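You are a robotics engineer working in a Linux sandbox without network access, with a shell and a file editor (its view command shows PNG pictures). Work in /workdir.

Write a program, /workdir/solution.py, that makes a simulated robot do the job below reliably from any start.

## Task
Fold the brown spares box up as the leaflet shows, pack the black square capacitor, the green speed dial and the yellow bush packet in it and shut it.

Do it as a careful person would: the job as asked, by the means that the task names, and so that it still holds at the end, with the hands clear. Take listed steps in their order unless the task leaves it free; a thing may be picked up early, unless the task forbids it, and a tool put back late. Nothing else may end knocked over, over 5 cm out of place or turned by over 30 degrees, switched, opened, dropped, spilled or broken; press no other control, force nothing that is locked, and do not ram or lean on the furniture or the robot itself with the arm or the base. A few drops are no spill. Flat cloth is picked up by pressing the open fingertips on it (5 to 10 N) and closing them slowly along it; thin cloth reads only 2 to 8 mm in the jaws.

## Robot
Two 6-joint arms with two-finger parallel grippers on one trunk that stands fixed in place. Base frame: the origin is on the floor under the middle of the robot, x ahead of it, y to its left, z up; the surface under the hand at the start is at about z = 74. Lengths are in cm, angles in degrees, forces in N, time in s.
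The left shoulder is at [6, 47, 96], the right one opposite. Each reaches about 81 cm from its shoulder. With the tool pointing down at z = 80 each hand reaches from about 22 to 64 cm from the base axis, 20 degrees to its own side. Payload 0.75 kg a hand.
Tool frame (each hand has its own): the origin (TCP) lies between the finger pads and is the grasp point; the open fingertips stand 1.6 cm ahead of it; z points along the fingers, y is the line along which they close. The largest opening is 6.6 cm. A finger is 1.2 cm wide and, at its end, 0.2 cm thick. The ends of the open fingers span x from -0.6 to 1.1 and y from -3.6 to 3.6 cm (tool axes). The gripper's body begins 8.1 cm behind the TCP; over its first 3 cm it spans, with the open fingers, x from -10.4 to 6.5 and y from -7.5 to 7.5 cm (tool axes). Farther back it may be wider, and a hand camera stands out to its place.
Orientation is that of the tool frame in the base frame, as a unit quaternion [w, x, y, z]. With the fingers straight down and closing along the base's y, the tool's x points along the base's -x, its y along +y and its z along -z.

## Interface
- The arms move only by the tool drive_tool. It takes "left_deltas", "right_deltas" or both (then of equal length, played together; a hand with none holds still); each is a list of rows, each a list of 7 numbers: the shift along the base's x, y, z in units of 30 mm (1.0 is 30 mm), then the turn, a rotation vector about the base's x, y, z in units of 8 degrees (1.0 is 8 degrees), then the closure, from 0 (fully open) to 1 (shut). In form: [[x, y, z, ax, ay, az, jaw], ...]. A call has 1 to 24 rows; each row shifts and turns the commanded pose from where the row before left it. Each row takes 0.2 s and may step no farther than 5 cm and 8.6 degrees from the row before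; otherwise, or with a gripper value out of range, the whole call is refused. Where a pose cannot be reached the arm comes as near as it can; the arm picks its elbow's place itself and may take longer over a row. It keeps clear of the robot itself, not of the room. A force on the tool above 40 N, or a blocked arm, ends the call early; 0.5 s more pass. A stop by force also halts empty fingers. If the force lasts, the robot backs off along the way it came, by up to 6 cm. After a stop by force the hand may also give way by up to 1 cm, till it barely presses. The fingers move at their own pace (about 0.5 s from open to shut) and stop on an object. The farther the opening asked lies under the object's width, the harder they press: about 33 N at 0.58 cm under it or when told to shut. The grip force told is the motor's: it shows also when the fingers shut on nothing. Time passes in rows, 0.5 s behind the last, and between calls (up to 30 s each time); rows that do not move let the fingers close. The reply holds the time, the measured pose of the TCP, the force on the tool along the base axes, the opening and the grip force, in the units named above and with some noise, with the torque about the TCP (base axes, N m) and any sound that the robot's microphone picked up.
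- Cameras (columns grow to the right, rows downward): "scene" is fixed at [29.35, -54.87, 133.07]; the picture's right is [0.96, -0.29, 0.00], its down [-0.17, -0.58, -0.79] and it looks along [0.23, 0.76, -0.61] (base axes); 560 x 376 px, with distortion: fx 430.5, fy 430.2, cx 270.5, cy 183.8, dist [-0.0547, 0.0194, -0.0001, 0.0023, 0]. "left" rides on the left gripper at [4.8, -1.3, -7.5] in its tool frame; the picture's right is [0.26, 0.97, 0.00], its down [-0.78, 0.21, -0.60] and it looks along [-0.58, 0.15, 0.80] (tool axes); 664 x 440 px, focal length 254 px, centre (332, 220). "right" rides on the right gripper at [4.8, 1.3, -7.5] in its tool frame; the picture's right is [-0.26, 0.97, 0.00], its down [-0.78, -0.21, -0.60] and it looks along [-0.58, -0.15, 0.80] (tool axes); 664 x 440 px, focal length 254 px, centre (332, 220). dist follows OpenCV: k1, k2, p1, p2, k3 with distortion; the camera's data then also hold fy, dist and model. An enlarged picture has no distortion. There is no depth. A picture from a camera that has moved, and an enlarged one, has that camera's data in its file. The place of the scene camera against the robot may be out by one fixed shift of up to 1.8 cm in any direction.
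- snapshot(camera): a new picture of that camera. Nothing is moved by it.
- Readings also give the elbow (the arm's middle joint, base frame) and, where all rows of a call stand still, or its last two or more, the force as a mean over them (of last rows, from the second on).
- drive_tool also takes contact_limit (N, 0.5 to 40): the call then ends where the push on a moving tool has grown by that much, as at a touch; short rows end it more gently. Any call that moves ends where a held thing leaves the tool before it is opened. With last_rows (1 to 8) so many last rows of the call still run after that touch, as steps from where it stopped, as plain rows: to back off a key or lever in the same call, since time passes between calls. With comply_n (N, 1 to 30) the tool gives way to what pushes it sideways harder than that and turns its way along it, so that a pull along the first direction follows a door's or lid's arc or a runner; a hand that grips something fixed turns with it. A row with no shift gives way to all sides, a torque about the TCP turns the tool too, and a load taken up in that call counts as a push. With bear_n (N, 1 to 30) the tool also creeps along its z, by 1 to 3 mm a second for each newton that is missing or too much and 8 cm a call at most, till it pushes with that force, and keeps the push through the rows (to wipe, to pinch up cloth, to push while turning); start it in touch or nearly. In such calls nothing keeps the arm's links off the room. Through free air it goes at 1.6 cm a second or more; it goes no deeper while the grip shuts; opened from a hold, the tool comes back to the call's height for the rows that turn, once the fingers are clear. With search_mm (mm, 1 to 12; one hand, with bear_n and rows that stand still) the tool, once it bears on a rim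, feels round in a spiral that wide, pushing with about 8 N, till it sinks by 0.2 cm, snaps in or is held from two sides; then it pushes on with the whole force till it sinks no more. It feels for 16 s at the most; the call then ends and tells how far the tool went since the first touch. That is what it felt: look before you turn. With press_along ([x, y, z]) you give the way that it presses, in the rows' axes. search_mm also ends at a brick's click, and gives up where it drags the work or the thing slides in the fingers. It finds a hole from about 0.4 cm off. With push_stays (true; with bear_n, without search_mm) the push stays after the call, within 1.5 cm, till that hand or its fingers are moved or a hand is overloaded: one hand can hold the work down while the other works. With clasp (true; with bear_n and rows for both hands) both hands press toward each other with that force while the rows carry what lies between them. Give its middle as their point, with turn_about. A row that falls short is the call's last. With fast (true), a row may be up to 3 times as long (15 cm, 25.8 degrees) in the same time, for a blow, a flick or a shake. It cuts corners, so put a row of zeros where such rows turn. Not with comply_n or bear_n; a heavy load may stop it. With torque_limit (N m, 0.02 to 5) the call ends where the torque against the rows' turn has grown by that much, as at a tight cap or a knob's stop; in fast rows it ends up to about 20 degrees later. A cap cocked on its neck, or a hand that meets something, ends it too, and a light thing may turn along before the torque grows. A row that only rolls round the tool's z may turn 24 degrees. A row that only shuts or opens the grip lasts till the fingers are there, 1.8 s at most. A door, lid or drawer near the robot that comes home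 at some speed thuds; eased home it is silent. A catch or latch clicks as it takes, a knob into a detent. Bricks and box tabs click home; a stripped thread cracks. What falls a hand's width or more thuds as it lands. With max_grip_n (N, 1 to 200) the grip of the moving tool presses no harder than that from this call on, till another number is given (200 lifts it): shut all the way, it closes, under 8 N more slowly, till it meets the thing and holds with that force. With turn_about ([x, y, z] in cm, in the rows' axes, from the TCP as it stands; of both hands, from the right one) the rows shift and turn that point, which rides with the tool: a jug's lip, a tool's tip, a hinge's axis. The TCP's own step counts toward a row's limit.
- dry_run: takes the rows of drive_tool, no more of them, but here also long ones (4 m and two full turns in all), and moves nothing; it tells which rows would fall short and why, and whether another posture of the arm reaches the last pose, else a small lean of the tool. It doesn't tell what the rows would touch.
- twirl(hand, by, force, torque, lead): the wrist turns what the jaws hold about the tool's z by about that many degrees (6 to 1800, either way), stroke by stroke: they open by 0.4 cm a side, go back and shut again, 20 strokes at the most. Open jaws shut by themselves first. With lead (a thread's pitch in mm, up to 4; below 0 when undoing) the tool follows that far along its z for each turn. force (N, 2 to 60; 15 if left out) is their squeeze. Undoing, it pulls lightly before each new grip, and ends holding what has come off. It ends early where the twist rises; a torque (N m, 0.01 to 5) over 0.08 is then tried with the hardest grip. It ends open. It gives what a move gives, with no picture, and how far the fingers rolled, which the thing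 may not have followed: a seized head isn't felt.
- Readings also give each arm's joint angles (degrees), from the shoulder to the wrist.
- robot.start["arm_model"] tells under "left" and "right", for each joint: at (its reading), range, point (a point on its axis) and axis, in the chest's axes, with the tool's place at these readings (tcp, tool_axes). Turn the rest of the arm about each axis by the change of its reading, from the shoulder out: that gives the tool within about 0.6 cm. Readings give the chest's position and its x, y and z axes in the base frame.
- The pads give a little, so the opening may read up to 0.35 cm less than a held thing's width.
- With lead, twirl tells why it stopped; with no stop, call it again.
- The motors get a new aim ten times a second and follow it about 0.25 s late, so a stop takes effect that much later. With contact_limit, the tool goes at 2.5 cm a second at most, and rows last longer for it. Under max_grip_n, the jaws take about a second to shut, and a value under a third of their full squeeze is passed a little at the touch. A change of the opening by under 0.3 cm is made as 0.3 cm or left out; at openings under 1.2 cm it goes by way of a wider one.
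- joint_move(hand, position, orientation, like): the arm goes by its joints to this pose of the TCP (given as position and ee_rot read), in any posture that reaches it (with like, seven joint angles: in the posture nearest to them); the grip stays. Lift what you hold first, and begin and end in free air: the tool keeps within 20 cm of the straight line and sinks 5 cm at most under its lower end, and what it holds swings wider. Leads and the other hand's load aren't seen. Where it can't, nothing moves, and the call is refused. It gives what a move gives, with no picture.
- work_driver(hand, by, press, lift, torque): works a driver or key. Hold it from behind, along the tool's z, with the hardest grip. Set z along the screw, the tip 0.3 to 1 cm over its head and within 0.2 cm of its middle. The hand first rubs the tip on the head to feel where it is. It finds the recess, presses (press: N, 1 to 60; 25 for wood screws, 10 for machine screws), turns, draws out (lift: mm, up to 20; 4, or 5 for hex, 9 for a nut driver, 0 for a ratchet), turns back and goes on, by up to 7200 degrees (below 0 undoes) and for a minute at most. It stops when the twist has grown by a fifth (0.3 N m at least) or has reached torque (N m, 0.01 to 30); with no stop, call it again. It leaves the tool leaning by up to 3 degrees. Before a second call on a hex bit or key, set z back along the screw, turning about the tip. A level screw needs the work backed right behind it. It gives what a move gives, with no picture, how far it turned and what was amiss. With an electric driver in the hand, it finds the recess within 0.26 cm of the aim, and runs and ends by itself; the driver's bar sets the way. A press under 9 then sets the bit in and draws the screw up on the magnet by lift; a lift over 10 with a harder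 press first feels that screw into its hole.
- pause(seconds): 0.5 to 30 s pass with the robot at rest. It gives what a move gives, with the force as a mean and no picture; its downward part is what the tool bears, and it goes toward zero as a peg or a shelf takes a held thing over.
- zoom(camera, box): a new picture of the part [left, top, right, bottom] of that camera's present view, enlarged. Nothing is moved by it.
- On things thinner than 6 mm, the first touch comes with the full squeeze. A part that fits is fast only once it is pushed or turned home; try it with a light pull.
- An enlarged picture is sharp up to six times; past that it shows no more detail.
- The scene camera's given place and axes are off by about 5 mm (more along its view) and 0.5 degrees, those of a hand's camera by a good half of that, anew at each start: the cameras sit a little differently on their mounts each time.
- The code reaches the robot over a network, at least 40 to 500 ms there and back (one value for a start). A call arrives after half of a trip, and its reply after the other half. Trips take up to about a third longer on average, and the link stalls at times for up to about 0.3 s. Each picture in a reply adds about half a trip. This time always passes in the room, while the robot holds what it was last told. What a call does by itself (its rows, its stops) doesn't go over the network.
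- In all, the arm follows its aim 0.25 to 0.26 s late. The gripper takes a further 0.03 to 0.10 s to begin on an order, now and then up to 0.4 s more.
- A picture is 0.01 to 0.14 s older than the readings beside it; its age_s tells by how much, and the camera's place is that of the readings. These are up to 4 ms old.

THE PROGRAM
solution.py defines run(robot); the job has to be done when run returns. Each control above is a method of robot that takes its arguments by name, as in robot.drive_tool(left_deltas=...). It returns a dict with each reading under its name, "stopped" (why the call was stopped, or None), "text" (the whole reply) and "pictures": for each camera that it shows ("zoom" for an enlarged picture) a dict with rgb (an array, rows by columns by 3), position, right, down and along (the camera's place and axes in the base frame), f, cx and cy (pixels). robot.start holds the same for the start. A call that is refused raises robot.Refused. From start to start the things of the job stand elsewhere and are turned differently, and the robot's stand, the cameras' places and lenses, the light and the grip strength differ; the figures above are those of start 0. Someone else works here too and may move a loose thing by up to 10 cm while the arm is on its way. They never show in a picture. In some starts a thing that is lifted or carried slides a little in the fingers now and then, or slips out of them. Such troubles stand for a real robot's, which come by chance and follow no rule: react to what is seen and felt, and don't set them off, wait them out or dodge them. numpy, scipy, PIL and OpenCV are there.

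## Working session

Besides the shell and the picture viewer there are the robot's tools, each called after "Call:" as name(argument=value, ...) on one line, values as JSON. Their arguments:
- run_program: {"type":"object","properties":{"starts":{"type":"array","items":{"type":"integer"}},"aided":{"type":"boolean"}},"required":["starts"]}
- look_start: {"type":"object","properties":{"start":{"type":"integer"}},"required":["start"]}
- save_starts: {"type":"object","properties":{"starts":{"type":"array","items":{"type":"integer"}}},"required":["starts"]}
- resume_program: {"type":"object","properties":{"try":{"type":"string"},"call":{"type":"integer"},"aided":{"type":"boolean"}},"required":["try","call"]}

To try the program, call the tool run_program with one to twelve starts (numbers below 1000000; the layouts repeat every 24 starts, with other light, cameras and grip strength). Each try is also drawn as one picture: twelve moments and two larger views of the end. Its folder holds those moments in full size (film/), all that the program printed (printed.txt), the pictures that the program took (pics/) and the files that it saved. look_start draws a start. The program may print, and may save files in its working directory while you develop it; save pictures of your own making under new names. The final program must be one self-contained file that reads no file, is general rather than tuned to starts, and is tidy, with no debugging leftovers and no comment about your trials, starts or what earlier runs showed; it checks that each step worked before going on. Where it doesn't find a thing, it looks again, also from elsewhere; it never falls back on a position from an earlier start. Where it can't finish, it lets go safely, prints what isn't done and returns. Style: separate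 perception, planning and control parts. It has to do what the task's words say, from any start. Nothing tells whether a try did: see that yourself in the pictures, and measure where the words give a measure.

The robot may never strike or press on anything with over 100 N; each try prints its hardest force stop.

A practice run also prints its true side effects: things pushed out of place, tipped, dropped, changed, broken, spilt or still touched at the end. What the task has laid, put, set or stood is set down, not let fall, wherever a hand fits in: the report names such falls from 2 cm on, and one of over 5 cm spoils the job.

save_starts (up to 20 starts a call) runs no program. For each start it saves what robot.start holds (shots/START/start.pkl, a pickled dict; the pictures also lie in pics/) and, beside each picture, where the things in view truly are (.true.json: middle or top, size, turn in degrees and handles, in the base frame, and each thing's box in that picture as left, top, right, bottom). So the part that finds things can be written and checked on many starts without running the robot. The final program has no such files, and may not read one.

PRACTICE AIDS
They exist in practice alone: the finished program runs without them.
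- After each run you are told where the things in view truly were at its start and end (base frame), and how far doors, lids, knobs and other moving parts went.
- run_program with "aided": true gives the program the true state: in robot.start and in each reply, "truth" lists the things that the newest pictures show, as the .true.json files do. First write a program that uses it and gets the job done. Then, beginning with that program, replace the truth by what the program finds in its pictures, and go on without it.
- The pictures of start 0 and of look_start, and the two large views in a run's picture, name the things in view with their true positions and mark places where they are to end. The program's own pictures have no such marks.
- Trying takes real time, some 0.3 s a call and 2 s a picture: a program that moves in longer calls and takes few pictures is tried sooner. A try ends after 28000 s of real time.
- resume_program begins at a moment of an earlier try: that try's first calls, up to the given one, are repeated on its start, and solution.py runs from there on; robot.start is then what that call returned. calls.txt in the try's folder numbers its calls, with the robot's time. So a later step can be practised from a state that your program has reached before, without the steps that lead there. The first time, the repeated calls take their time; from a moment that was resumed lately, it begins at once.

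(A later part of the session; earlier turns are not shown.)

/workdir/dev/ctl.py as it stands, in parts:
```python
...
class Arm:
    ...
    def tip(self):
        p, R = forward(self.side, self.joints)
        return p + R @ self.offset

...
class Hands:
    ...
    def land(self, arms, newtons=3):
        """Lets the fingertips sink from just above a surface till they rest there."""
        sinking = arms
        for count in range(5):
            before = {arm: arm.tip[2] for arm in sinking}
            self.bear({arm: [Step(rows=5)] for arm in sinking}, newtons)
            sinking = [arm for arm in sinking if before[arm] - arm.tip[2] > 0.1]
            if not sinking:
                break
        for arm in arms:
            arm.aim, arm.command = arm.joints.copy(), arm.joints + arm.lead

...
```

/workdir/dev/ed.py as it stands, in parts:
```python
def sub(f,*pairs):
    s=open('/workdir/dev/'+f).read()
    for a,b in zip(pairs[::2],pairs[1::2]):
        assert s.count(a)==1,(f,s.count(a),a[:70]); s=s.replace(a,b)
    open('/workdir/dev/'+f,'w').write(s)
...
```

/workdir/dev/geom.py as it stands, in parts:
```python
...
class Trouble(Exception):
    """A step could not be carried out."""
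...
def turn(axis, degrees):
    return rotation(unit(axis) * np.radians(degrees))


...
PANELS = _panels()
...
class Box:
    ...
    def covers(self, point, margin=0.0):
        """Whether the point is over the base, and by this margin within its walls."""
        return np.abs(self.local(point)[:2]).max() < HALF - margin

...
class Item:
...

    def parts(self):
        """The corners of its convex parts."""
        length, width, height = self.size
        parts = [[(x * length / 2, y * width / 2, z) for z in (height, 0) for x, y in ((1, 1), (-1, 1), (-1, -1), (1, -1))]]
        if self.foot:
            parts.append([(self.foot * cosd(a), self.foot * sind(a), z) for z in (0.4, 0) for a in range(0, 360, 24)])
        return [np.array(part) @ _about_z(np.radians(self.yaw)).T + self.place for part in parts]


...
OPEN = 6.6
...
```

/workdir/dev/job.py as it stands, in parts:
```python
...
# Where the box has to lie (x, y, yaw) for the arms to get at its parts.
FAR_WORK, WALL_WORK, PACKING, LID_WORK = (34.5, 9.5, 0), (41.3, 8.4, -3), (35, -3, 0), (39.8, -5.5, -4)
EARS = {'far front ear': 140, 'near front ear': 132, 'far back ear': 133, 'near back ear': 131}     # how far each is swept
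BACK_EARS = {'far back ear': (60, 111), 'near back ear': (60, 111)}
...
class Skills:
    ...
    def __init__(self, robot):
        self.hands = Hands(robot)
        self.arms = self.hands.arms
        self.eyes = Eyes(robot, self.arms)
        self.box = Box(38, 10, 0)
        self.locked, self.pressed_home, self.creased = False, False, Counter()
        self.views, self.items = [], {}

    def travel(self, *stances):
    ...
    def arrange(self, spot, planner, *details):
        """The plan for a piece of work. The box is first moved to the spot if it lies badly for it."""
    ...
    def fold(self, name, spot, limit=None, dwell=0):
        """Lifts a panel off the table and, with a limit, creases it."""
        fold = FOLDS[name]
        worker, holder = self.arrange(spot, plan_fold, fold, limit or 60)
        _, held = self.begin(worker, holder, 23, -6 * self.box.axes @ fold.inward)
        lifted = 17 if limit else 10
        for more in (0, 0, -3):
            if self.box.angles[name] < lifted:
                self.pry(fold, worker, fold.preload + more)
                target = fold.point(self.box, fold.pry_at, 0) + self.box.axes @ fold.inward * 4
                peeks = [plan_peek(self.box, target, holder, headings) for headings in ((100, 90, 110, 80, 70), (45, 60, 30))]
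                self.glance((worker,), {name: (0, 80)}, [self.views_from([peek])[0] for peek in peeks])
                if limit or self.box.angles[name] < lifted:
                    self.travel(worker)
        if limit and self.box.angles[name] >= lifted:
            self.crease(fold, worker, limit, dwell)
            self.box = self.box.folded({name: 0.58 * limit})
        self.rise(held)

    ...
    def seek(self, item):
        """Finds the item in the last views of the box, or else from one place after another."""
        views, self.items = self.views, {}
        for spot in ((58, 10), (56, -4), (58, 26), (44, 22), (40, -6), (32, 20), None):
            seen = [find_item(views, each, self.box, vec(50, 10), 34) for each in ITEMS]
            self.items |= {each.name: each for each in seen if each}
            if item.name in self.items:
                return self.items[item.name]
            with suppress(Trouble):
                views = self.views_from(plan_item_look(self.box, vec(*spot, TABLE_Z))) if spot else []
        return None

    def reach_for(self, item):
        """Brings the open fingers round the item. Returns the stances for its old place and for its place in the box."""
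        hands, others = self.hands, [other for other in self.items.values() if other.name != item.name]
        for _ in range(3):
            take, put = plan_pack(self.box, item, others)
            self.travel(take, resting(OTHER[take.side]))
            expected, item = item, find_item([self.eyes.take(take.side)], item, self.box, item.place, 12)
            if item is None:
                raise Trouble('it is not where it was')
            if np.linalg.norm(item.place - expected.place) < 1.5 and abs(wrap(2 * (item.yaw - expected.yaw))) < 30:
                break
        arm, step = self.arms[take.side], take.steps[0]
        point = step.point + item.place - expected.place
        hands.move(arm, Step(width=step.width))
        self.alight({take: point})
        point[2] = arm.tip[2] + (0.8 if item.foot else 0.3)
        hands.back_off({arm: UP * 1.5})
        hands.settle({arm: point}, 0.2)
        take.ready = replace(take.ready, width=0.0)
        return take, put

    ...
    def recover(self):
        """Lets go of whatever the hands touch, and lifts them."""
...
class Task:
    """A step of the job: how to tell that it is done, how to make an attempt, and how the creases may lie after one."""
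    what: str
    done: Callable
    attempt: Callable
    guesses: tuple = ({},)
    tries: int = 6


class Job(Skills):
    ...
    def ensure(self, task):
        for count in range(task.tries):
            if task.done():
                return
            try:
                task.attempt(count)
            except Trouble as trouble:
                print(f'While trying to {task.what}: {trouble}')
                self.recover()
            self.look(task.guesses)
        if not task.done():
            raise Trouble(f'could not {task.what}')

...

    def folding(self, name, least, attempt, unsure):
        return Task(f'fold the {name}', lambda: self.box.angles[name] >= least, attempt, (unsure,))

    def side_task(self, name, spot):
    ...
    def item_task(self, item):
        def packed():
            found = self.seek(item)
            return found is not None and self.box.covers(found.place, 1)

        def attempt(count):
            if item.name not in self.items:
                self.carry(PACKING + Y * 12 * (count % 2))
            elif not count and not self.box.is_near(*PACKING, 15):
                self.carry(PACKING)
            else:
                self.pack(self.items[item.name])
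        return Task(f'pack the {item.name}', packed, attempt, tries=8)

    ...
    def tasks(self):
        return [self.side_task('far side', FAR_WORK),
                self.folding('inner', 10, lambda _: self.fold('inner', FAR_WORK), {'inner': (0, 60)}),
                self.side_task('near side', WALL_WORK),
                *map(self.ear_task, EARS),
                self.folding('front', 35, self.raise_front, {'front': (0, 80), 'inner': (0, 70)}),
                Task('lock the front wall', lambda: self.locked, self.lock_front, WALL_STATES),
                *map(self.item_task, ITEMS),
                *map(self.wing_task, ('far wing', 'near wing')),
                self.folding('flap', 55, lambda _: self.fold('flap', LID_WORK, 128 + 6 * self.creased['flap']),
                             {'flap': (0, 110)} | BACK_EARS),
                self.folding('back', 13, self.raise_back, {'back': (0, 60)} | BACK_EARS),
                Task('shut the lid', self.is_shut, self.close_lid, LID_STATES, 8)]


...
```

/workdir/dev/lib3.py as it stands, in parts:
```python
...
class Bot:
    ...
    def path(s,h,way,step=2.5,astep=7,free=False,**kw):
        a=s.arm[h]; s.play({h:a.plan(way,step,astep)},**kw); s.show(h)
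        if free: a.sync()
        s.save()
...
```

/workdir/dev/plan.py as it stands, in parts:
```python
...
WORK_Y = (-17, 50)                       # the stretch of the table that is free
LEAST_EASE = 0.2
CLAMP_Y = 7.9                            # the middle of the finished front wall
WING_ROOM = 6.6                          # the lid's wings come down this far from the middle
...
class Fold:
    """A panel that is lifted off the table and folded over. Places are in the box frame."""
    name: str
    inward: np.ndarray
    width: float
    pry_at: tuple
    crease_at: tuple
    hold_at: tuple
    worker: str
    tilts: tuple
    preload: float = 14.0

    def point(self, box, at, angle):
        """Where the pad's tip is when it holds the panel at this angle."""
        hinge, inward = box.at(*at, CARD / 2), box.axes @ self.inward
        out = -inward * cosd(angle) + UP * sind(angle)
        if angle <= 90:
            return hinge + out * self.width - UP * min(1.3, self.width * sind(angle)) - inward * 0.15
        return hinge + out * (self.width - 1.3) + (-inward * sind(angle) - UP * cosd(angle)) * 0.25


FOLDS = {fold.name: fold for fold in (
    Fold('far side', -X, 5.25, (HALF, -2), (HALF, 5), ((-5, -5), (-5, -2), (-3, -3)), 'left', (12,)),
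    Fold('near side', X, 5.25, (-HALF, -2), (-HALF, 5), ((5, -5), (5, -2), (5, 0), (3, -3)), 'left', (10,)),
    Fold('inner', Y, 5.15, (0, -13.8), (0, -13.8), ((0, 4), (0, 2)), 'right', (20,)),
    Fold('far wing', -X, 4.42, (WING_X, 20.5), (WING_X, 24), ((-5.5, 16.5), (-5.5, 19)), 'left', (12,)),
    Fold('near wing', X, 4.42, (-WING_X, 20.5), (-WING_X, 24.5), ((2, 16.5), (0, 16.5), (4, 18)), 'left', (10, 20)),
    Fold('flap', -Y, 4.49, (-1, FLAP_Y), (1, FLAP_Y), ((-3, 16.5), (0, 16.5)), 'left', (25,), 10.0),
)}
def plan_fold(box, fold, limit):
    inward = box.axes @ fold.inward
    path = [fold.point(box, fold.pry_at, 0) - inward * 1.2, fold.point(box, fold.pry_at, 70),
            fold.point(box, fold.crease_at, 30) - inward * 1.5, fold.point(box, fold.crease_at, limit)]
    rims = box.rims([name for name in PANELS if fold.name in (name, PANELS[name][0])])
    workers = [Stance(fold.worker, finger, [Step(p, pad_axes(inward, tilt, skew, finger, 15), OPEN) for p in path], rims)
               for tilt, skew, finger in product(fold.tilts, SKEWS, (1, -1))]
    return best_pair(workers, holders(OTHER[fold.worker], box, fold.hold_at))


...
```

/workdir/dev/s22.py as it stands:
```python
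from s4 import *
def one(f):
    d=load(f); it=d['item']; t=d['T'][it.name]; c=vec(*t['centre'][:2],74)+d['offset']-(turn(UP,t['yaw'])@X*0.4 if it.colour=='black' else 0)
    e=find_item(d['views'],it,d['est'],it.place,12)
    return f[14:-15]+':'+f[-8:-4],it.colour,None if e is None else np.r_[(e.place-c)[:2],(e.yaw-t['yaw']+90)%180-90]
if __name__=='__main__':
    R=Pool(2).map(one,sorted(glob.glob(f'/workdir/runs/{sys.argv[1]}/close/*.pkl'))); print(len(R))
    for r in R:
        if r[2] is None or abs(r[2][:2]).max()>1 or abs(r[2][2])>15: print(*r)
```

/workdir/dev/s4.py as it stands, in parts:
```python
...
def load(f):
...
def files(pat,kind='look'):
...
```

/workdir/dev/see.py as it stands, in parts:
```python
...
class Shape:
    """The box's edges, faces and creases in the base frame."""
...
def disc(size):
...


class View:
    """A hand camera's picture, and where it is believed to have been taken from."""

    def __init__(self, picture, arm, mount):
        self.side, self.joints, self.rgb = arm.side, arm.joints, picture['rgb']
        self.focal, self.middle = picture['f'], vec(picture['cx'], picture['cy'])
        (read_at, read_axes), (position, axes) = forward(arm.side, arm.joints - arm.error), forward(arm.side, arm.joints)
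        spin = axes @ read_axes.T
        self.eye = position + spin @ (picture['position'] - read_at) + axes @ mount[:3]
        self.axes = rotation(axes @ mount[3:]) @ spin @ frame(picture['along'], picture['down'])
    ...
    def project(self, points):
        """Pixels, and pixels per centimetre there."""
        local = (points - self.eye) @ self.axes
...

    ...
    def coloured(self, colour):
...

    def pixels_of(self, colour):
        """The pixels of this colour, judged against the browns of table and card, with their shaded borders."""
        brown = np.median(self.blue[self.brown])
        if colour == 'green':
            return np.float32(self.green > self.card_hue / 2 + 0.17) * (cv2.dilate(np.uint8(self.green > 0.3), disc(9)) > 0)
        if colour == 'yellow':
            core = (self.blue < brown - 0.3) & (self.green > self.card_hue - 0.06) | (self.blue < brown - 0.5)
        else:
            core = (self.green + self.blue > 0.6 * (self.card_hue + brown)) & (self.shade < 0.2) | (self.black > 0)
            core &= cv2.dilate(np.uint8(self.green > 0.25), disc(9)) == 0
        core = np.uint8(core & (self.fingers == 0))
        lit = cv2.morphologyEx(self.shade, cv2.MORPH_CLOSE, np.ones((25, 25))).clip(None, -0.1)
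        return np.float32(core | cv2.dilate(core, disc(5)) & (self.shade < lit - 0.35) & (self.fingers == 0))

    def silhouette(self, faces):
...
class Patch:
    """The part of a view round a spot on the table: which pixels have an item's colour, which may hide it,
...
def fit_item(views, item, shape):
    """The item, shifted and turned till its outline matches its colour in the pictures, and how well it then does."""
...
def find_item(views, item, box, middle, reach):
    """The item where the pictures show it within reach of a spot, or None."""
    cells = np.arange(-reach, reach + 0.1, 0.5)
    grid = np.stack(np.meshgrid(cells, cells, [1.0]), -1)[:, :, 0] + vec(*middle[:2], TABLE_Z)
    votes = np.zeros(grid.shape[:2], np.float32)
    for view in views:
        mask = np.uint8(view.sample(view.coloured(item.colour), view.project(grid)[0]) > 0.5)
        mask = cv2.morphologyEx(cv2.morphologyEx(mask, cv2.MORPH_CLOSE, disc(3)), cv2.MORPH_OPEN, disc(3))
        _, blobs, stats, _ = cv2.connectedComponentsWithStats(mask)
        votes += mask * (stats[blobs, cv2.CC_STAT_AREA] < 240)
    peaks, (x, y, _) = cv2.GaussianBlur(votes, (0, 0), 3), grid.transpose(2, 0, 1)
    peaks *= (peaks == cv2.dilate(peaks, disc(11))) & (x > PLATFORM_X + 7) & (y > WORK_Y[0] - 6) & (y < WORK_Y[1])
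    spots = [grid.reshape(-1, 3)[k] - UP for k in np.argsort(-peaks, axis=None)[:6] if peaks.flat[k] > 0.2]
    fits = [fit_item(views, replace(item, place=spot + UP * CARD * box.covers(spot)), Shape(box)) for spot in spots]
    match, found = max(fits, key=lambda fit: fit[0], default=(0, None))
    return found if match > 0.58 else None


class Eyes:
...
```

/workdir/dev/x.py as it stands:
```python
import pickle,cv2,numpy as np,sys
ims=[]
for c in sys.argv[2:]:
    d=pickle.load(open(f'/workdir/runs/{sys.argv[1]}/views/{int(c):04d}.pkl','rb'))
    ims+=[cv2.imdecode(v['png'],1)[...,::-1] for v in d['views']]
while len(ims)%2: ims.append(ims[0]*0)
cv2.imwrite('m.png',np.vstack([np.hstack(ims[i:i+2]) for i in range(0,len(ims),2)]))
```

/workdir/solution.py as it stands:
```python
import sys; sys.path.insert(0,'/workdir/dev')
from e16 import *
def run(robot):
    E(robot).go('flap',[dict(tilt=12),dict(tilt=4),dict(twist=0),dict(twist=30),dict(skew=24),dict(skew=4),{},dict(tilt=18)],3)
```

```bash
cd /workdir/dev; cat ed.py; for f in job plan see ctl geom; do cp $f.py ${f}_087.py; done; python - <<'E'
from ed import *
sub('job.py',"(34.5, 9.5, 0), (41.3","(34.5, 13.5, 0), (41.3",
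"self.locked, self.pressed_home, self.creased = False, False, Counter()","self.locked, self.pressed_home = False, False\n        self.tried, self.creased = Counter(), Counter()",
"""        fold = FOLDS[name]
        worker, holder = self.arrange(spot, plan_fold""","""        fold = replace(FOLDS[name], twist=(15, 6)[self.tried[name] % 2])
        self.tried[name] += 1
        worker, holder = self.arrange(spot, plan_fold""",
"(unsure,))","(unsure,), 8)")
sub('plan.py',"    preload: float = 14.0\n","    preload: float = 14.0\n    twist: float = 15.0\n",
"skew, finger, 15), OPEN)","skew, finger, fold.twist), OPEN)",
"'left', (25,), 10.0)","'left', (16,), 10.0)",
"LEAST_EASE = 0.2\n","SOLID_Y = -7.5                           # right of this a fingertip may sink into the gap between two tables\nLEAST_EASE = 0.2\n",
"""    rims = box.rims([name for name in PANELS if fold.name""","""    if path[0][1] < SOLID_Y:
        raise Trouble('the panel lies too near the edge of the table')
    rims = box.rims([name for name in PANELS if fold.name""")
sub('ctl.py',"if before[arm] - arm.tip[2] > 0.1]","if not count or before[arm] - arm.tip[2] > 0.1]")
sub('geom.py',"""    def parts(self):""","""    def tipped(self):
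        length, width, height = self.size
        return replace(self, size=(length, height, width))

    def parts(self):""")
sub('see.py',"""    match, found = max(fits, key=lambda fit: fit[0], default=(0, None))
""","""    match, found = max(fits, key=lambda fit: fit[0], default=(0, None))
    if 0.4 < match < 0.66 and not item.foot:
        match, found = max((match, found), fit_item(views, found.tipped(), Shape(box)), key=lambda fit: fit[0])
""")
E
python s22.py '08[4-7]*'; cat s7.py
```

```text
def sub(f,*pairs):
    s=open('/workdir/dev/'+f).read()
    for a,b in zip(pairs[::2],pairs[1::2]):
        assert s.count(a)==1,(f,s.count(a),a[:70]); s=s.replace(a,b)
    open('/workdir/dev/'+f,'w').write(s)
def between(f,a,b,new):
    """replace from a up to (not including) b; b None = to the end"""
    s=open('/workdir/dev/'+f).read(); assert s.count(a)==1,(f,s.count(a),a); i=s.index(a); j=s.index(b,i+1) if b else len(s)
    open('/workdir/dev/'+f,'w').write(s[:i]+new+s[j:])
144
084_start25:0555 green [ -0.36  -0.15 -16.  ]
085_start51:0532 black [ 1.19  0.89 -1.19]
086_start73:0597 green [ -0.45  -0.36 -34.  ]
086_start73:0601 green [ -0.46  -0.35 -22.  ]
086_start80:0925 black None
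086_start80:0927 black None
086_start80:0929 black None
086_start80:0940 black [  1.01   0.23 -50.35]
086_start89:0637 black [ 0.23 -1.25  0.15]
086_start89:0639 black [ 0.24 -1.07  0.18]
087_start103:0607 green [-0.06  0.2  15.  ]
087_start103:0611 green [-0.06  0.2  21.  ]
087_start104:0610 black [ 1.36  0.69 -2.06]
087_start97:0604 black None
087_start97:0615 black None
087_start97:0626 black None
087_start97:0637 black None
087_start97:0681 green [ -0.3   -0.28 -22.  ]
087_start97:0685 green [ -0.24  -0.27 -28.  ]
from s4 import *
import see
def one(f):
    d=load(f); out=[]; off=d['truth'].origin-vec(*d['T']['brown spares box']['centre'][:2],74)
    for it in ITEMS:
        t=d['T'][it.name]; c=vec(*t['centre'][:2],74)+off-(turn(UP,t['yaw'])@X*0.4 if it.colour=='black' else 0)
        seen=[]
        for v in d['views']:
            ps=np.vstack(replace(it,place=c,yaw=t['yaw']).parts()); px=v.project(ps)[0]
            scr=np.maximum(v.silhouette(Shape(d['est']).faces_between(v.eye,c+UP)),v.fingers)
            seen.append(1-v.sample(scr,px[None],1.0).mean())
        t0=time.time(); M=[]; ff=see.fit_item
        def spy(*a): r=ff(*a); M.append(r[0]); return r
        see.fit_item=spy; e=find_item(d['views'],it,d['est'],vec(52,10),32); see.fit_item=ff
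        out.append((f[18:-15]+':'+f[-8:-4],it.colour,max(seen),None if e is None else np.r_[(e.place-c)[:2],(e.yaw-t['yaw']+90)%180-90],sorted(M)[::-1]+[0,0],time.time()-t0))
    return out
if __name__=='__main__':
    F=[f for p in sys.argv[1].split(',') for f in files(p)][::int(sys.argv[2])]
    R=[r for o in Pool(2).map(one,F) for r in o]; pickle.dump(R,open('R.pkl','wb'))
    for col in ('black','green','yellow'):
        A=[r for r in R if r[1]==col]; G=[r for r in A if r[3] is not None and abs(r[3][:2]).max()<1.2]
        E=np.array([r[3] for r in G])
        print(col,len(A),'ok',len(G),'p90',np.percentile(abs(E),90,axis=0),'max',abs(E).max(0),'match',np.percentile([r[4][0] for r in G],[0,10,50]),'2nd',np.percentile([r[4][1] for r in G],[90,100]),'t%.2f'%np.mean([r[5] for r in A]))
        for r in A:
            if r[3] is None and r[2]>0.7 or r[3] is not None and abs(r[3][:2]).max()>=1.2: print('  ',r[0],'vis%.1f'%r[2],r[3],np.round(r[4][:2],2))
```

```bash
cd /workdir/dev; cat > t13.py <<'E'
from s4 import *
import see
ims=[]
for a in sys.argv[1:]:
    d=load(f'/workdir/runs/{a.split(":")[0]}/close/{a.split(":")[1]}.pkl'); it=d['item']; v=d['views'][0]; M=[]; ff=see.fit_item
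    def spy(*a): r=ff(*a); M.append(r); return r
    see.fit_item=spy; e=find_item(d['views'],it,d['est'],it.place,12); see.fit_item=ff
    print(it.size,it.place,it.yaw,d['T'][it.name],[(round(m,2),i.place,round(i.yaw),i.size) for m,i in M],Patch(v,it,Shape(d['est'])).setting)
    im=v.rgb.copy(); im[v.coloured(it.colour)>0,2]=255
    for m,i in M[:1]+M[-1:]:
        cv2.polylines(im,[cv2.convexHull(np.int32(v.project(i.parts()[0])[0]))],True,(0,255,0) if i.size[1]>2 else (255,0,0))
    c=np.int32(v.project(it.place)[0]); x0,y0=np.clip(c[0]-90,0,484),np.clip(c[1]-70,0,300); ims.append(cv2.resize(im[y0:y0+140,x0:x0+180],None,fx=2.4,fy=2.4))
cv2.imwrite('m.png',np.hstack(ims)[...,::-1])
E
python t13.py 087_start97:0604 087_start97:0582 087_start104:0610
```

```text
(4.7, 2.9, 1.9) [56.91  9.95 74.  ] 77.71122685185185 {'name': 'black square capacitor', 'centre': [56.7, 10.5, 75.5], 'size': [5.6, 3.0, 1.9], 'yaw': 80.0, 'tilt': 90, 'foot_top_z': [74.0, 77.0]} [(np.float64(0.52), array([56.94,  7.17, 74.  ]), 91, (4.7, 2.9, 1.9)), (np.float64(0.54), array([56.93,  7.3 , 74.  ]), 81, (4.7, 1.9, 2.9))] 1.0
(4.7, 2.9, 1.9) [60.59 15.21 74.  ] 7.155671296296294 {'name': 'black square capacitor', 'centre': [60.5, 15.8, 74.9], 'size': [5.6, 3.0, 1.9], 'yaw': -176.0, 'tilt': 0, 'foot_top_z': [74.0, 75.9]} [(np.float64(0.77), array([61.53, 15.12, 74.  ]), 4, (4.7, 2.9, 1.9))] 0.9268565
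(4.7, 2.9, 1.9) [69.64 26.36 74.  ] 37.160904108191005 {'name': 'black square capacitor', 'centre': [68.1, 24.9, 74.9], 'size': [5.6, 3.0, 1.9], 'yaw': -136.0, 'tilt': 0, 'foot_top_z': [74.0, 75.9]} [(np.float64(0.78), array([69.72, 26.52, 74.  ]), 42, (4.7, 2.9, 1.9))] 0.6925166
```

View /workdir/dev/m.png

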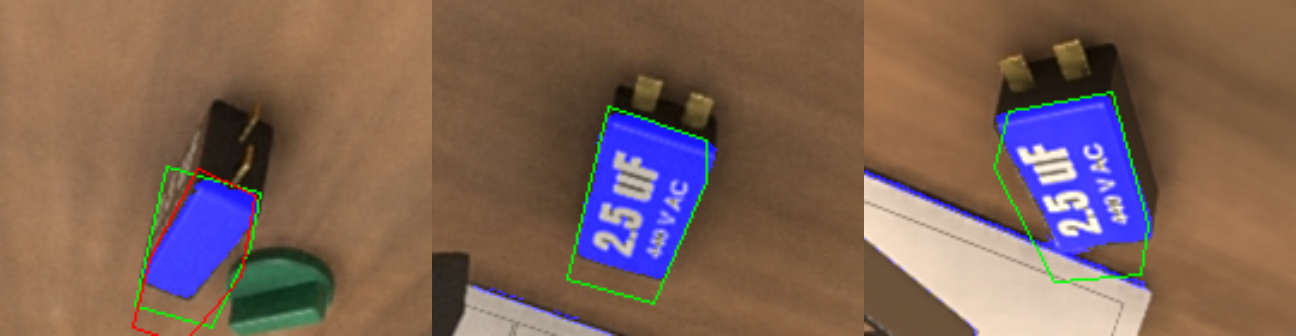

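```bash
cd /workdir/dev; python - <<'E'
from ed import *
sub('see.py',"""        lit = cv2.morphologyEx(self.shade, cv2.MORPH_CLOSE, np.ones((25, 25))).clip(None, -0.1)
        return np.float32(core | cv2.dilate(core, disc(5)) & (self.shade < lit - 0.35) & (self.fingers == 0))
""","""        darker = lambda size, by: (self.shade < cv2.morphologyEx(self.shade, cv2.MORPH_CLOSE, np.ones((size, size))).clip(None, -0.1) - by) \\
            & (self.fingers == 0) & (self.green < 0.25)
        flanks = darker(71, 0.7)
        for _ in range(10 if colour == 'black' else 0):
            core |= cv2.dilate(core, disc(5)) & flanks
        return np.float32(core | cv2.dilate(core, disc(5)) & darker(25, 0.35))
""")
E
python t13.py 087_start97:0604 087_start97:0582 087_start104:0610 | cut -c150-; python s22.py '08[4-7]*' | grep -v green; cat > s25.py <<'E'
from s4 import *
def one(f):
    d=load(f); out=[]; off=d['truth'].origin-vec(*d['T']['brown spares box']['centre'][:2],74); it=ITEMS[0]
    t=d['T'][it.name]; c=vec(*t['centre'][:2],74)+off-(turn(UP,t['yaw'])@X*0.4)
    e=find_item(d['views'],it,d['est'],vec(50,10),34)
    return f[14:-15]+':'+f[-8:-4],d['est'].covers(c),None if e is None else np.r_[(e.place-c)[:2],(e.yaw-t['yaw']+90)%180-90]
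if __name__=='__main__':
    F=[]
    for f in files(sys.argv[1]):
        a=pickle.load(open(f,'rb'))['truth'].angles
        if a['top']>70 and a['far wing']<5: F.append(f)
    R=Pool(2).map(one,F)
    for inside in (0,1):
        A=[r for r in R if r[1]==inside]; E=np.array([r[2] for r in A if r[2] is not None])
        print(inside,len(A),len(E),np.percentile(abs(E),[50,90],axis=0).round(1).tolist(),[(r[0],r[2]) for r in A if r[2] is not None and abs(r[2][:2]).max()>1.3],[r[0] for r in A if r[2] is None][:12])
E
time python s25.py '08[67]*'
```

```text
: 80.0, 'tilt': 90, 'foot_top_z': [74.0, 77.0]} [(np.float64(0.61), array([56.87,  8.77, 74.  ]), 92, (4.7, 2.9, 1.9)), (np.float64(0.67), array([56.88,  8.86, 74.  ]), 85, (4.7, 1.9, 2.9))] 1.0
: -176.0, 'tilt': 0, 'foot_top_z': [74.0, 75.9]} [(np.float64(0.88), array([60.58, 15.02, 74.  ]), 5, (4.7, 2.9, 1.9))] 0.9268565
': -136.0, 'tilt': 0, 'foot_top_z': [74.0, 75.9]} [(np.float64(0.81), array([68.6 , 26.05, 74.  ]), 42, (4.7, 2.9, 1.9))] 0.6925166
144
085_start51:0573 black None
086_start80:0925 black None
086_start80:0927 black None
086_start80:0929 black None
086_start80:0940 black [-1.3  -0.21  3.25]
0 54 51 [[0.4, 0.2, 1.6], [0.7, 0.6, 4.5]] [] ['086_start93:0551', '087_start116:0546', '087_start98:0636']
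1 93 93 [[0.1, 0.1, 0.7], [0.4, 0.2, 2.1]] [] []
real	0m18.027s
user	0m28.702s
sys	0m1.324s
```

View /workdir/dev/m.png

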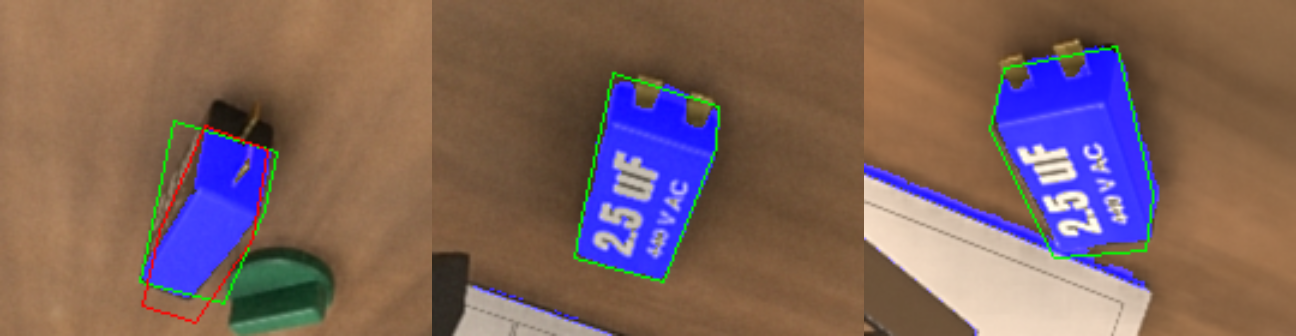

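```bash
cd /workdir/dev; sed -i "s/range(10 if colour == 'black' else 0)/range(16 if colour == 'black' else 0)/" see.py; python t13.py 087_start97:0604 085_start51:0573 086_start80:0940 | cut -c1-40,170-; python s22.py '08[4-7]*' | grep -v green;  python s25.py '08[4567]*'; cp see.py see_new.py; cp see_087.py see.py; python s25.py '08[4567]*'; mv see_new.py see.py
```

```text
(4.7, 2.9, 1.9) [56.91  9.95 74.  ] 77.7'foot_top_z': [74.0, 77.0]} [(np.float64(0.58), array([56.75,  9.48, 74.  ]), 96, (4.7, 2.9, 1.9)), (np.float64(0.72), array([56.85,  9.64, 74.  ]), 86, (4.7, 1.9, 2.9))] 1.0
(4.7, 2.9, 1.9) [58.1  -9.76 74.  ] 38.2foot_top_z': [74.0, 75.9]} [] 0.9945365
(4.7, 2.9, 1.9) [69.56 27.11 74.  ] 38.9, 'foot_top_z': [74.0, 75.9]} [(np.float64(0.63), array([71.46, 27.21, 74.  ]), 125, (4.7, 2.9, 1.9)), (np.float64(0.65), array([70.49, 26.95, 74.  ]), 124, (4.7, 1.9, 2.9))] 1.0
144
085_start51:0573 black None
086_start80:0925 black None
086_start80:0927 black None
086_start80:0929 black None
086_start80:0940 black [ 2.25  0.88 80.32]
0 86 82 [[0.4, 0.3, 1.6], [0.7, 0.6, 4.6]] [('084_start26:0566', array([ -8.61, -36.45, -89.82]))] ['084_start26:0582', '086_start93:0551', '087_start116:0546', '087_start98:0636']
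1 156 155 [[0.1, 0.1, 0.8], [0.4, 0.2, 2.2]] [] ['085_start66:0630']
0 86 81 [[0.2, 0.1, 3.0], [0.7, 0.5, 14.5]] [('085_start56:0516', array([ 1.74,  0.69, -4.3 ])), ('086_start80:0909', array([  1.34,   0.84, -14.46])), ('086_start80:0922', array([ 1.93,  1.19, -4.76])), ('086_start80:0937', array([ 1.59,  0.9 , -8.02])), ('087_start104:0607', array([ 1.46,  0.55, -6.77]))] ['084_start26:0566', '084_start26:0582', '086_start93:0551', '087_start116:0546', '087_start98:0636']
1 156 156 [[0.2, 0.1, 0.7], [0.4, 0.3, 2.0]] [] []
```

View /workdir/dev/m.png

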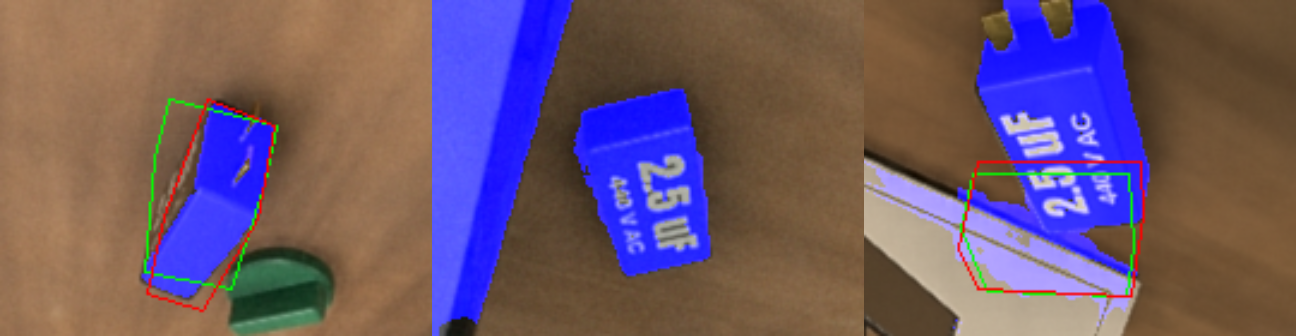

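```bash
cd /workdir/dev; python - <<'E'
from ed import *
sub('see.py',"""            core = (self.green + self.blue > 0.6 * (self.card_hue + brown)) & (self.shade < 0.2) | (self.black > 0)
            core &= cv2.dilate(np.uint8(self.green > 0.25), disc(9)) == 0
""","""            grey = self.green + self.blue > 0.6 * (self.card_hue + brown)
            pale = cv2.morphologyEx(np.uint8(grey & (self.shade > -0.45)), cv2.MORPH_OPEN, disc(21))
            core = (grey & (self.shade < 0.2) | (self.black > 0)) & (cv2.dilate(pale | (self.green > 0.25), disc(9)) == 0)
""",
"""    fits = [fit_item(views, replace(item, place=spot + UP * CARD * box.covers(spot)), Shape(box)) for spot in spots]
""","""    guesses = [replace(item, place=spot + UP * CARD * box.covers(spot)) for spot in spots] + [item] * (item.place is not None)
    fits = [fit_item(views, guess, Shape(box)) for guess in guesses]
""")
E
python t13.py 087_start97:0604 085_start51:0573 086_start80:0940 | cut -c1-40,170-; python s22.py '08[4-7]*' | grep -v green;  python s25.py '08[4567]*'
```

```text
(4.7, 2.9, 1.9) [56.91  9.95 74.  ] 77.7'foot_top_z': [74.0, 77.0]} [(np.float64(0.58), array([56.75,  9.48, 74.  ]), 96, (4.7, 2.9, 1.9)), (np.float64(0.58), array([56.88,  9.52, 74.  ]), 92, (4.7, 2.9, 1.9)), (np.float64(0.72), array([56.85,  9.64, 74.  ]), 86, (4.7, 1.9, 2.9))] 1.0
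(4.7, 2.9, 1.9) [58.1  -9.76 74.  ] 38.2foot_top_z': [74.0, 75.9]} [(np.float64(0.86), array([58.2 , -9.76, 74.  ]), 38, (4.7, 2.9, 1.9)), (np.float64(0.86), array([58.2 , -9.76, 74.  ]), 38, (4.7, 2.9, 1.9))] 0.9945365
(4.7, 2.9, 1.9) [69.56 27.11 74.  ] 38.9, 'foot_top_z': [74.0, 75.9]} [(np.float64(0.75), array([67.68, 25.99, 74.  ]), 39, (4.7, 2.9, 1.9)), (np.float64(0.76), array([67.69, 26.02, 74.  ]), 38, (4.7, 2.9, 1.9))] 1.0
144
086_start80:0925 black None
086_start80:0927 black [-44.1  -15.73  46.01]
086_start80:0929 black None
086_start95:0569 black None
087_start97:0648 black None
0 86 83 [[0.4, 0.3, 1.5], [0.7, 0.6, 4.5]] [('084_start26:0566', array([ -8.61, -36.45, -89.82]))] ['084_start26:0582', '086_start93:0551', '087_start98:0636']
1 156 146 [[0.1, 0.1, 0.7], [0.3, 0.2, 2.0]] [] ['085_start56:0546', '085_start56:0574', '085_start56:0596', '085_start56:0625', '085_start56:0638', '086_start88:0589', '086_start88:0616', '087_start104:0664', '087_start104:0694', '087_start104:0803']
```

```bash
cd /workdir/dev; python - <<'E'
from ed import *
sub('see.py',"""            pale = cv2.morphologyEx(np.uint8(grey & (self.shade > -0.45)), cv2.MORPH_OPEN, disc(21))
            core = (grey & (self.shade < 0.2) | (self.black > 0)) & (cv2.dilate(pale | (self.green > 0.25), disc(9)) == 0)
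""","""            paper = blob_areas(cv2.morphologyEx(np.uint8(grey & (self.shade > -0.45)), cv2.MORPH_OPEN, disc(9))) > 6000
            core = (grey & (self.shade < 0.2) | (self.black > 0)) & (cv2.dilate(np.uint8(paper | (self.green > 0.25)), disc(9)) == 0)
""",
"""class View:
""",'''def blob_areas(mask):
    """For each set pixel the area of the blob that it belongs to."""
    _, blobs, stats, _ = cv2.connectedComponentsWithStats(mask)
    return stats[blobs, cv2.CC_STAT_AREA] * mask


class View:
''',
"""        _, blobs, stats, _ = cv2.connectedComponentsWithStats(mask)
        votes += mask * (stats[blobs, cv2.CC_STAT_AREA] < 240)
""","""        votes += mask * (blob_areas(mask) < 240)
""")
E
python s22.py '08[4-7]*' | grep -v green;  python s25.py '08[4567]*'; python x.py 084_start26 566
```

```text
144
086_start80:0925 black None
086_start80:0927 black [-44.1  -15.75  45.57]
086_start80:0929 black None
0 86 83 [[0.4, 0.3, 1.5], [0.7, 0.7, 3.9]] [('084_start26:0566', array([ -8.61, -36.45, -89.82]))] ['084_start26:0582', '086_start93:0551', '087_start98:0636']
1 156 156 [[0.1, 0.1, 0.8], [0.4, 0.2, 2.1]] [] []
```

View /workdir/dev/m.png

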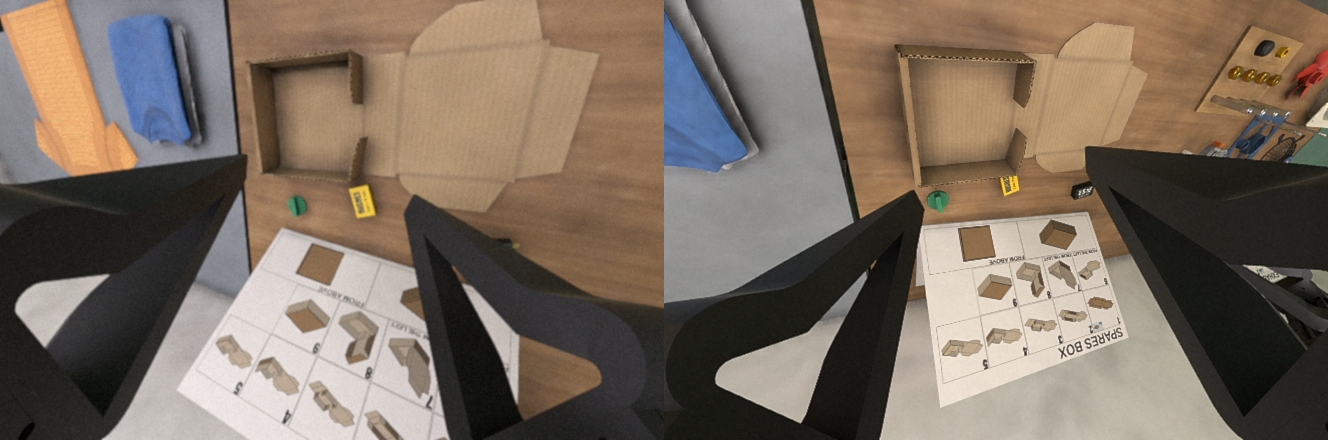

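```bash
cd /workdir/dev; python - <<'E'
from ed import *
sub('job.py',"self.views, self.items = [], {}\n","self.views, self.items, self.missed = [], {}, None\n",
'''        """Finds the item in the last views of the box, or else from one place after another."""
        views, self.items = self.views, {}
''','''        """Finds the item in the last views of the box, or else from one place after another.

        Where a close look has just missed the item, the views of the box are believed only if it is in there."""
        views, self.items = self.views, {}
''',
"""            if item.name in self.items:
                return self.items[item.name]
""","""            found = self.items.get(item.name)
            if found and (self.missed != item.name or views is not self.views or self.box.covers(found.place)):
                return found
            self.items.pop(item.name, None)
""",
"""            if item is None:
                raise Trouble('it is not where it was')
""","""            if item is None and self.missed != expected.name:
                self.missed = expected.name
                raise Trouble('it is not where it was')
            item, self.missed = item or expected, None
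""")
E
python build.py; cd ..; python -c "import solution"; python -m pyflakes solution.py 2>&1 | head
```

```text
unused: []
twice: set() lines 2053 widest 146
python3.13: No module named pyflakes
```

```bash
cd /workdir; ls runs | head -8 | tr '\n' ' '; ls runs/00[3-6]*/pics | grep -i zoom | head
```

```text
003_start0 004_start0 005_start0 006_start0 007_start0 008_start0 009_start0 010_start0 001_zoom.json
001_zoom.png
002_zoom.json
002_zoom.png
003_zoom.json
003_zoom.png
004_zoom.json
004_zoom.png
005_zoom.json
005_zoom.png
```

```bash
cd /workdir/dev; python - <<'E'
from ed import *
sub('job.py','''    def folding(self, name, least, attempt, unsure):
        return Task(f'fold the {name}', lambda: self.box.angles[name] >= least, attempt, (unsure,), 8)
''','''    def folding(self, name, least, attempt, unsure, what=None):
        return Task(what or f'fold the {name}', lambda: self.box.angles[name] >= least, attempt, (unsure,))
''',
"tries: int = 6","tries: int = 8",
"packed, attempt, tries=8)","packed, attempt)",
"LID_STATES, 8)]","LID_STATES)]",
"{'inner': (0, 60)}),","{'inner': (0, 60)}, 'lift the inner wall'),",
"'inner': (0, 70)}),","'inner': (0, 70)}, 'raise the front wall'),",
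"{'back': (0, 60)} | BACK_EARS),","{'back': (0, 60)} | BACK_EARS, 'raise the lid'),",
"    except Trouble as trouble:\n        job.recover()","    except (Trouble, robot.Refused) as trouble:\n        job.recover()")
E
python build.py
```

```text
unused: []
twice: set() lines 2053 widest 146
```

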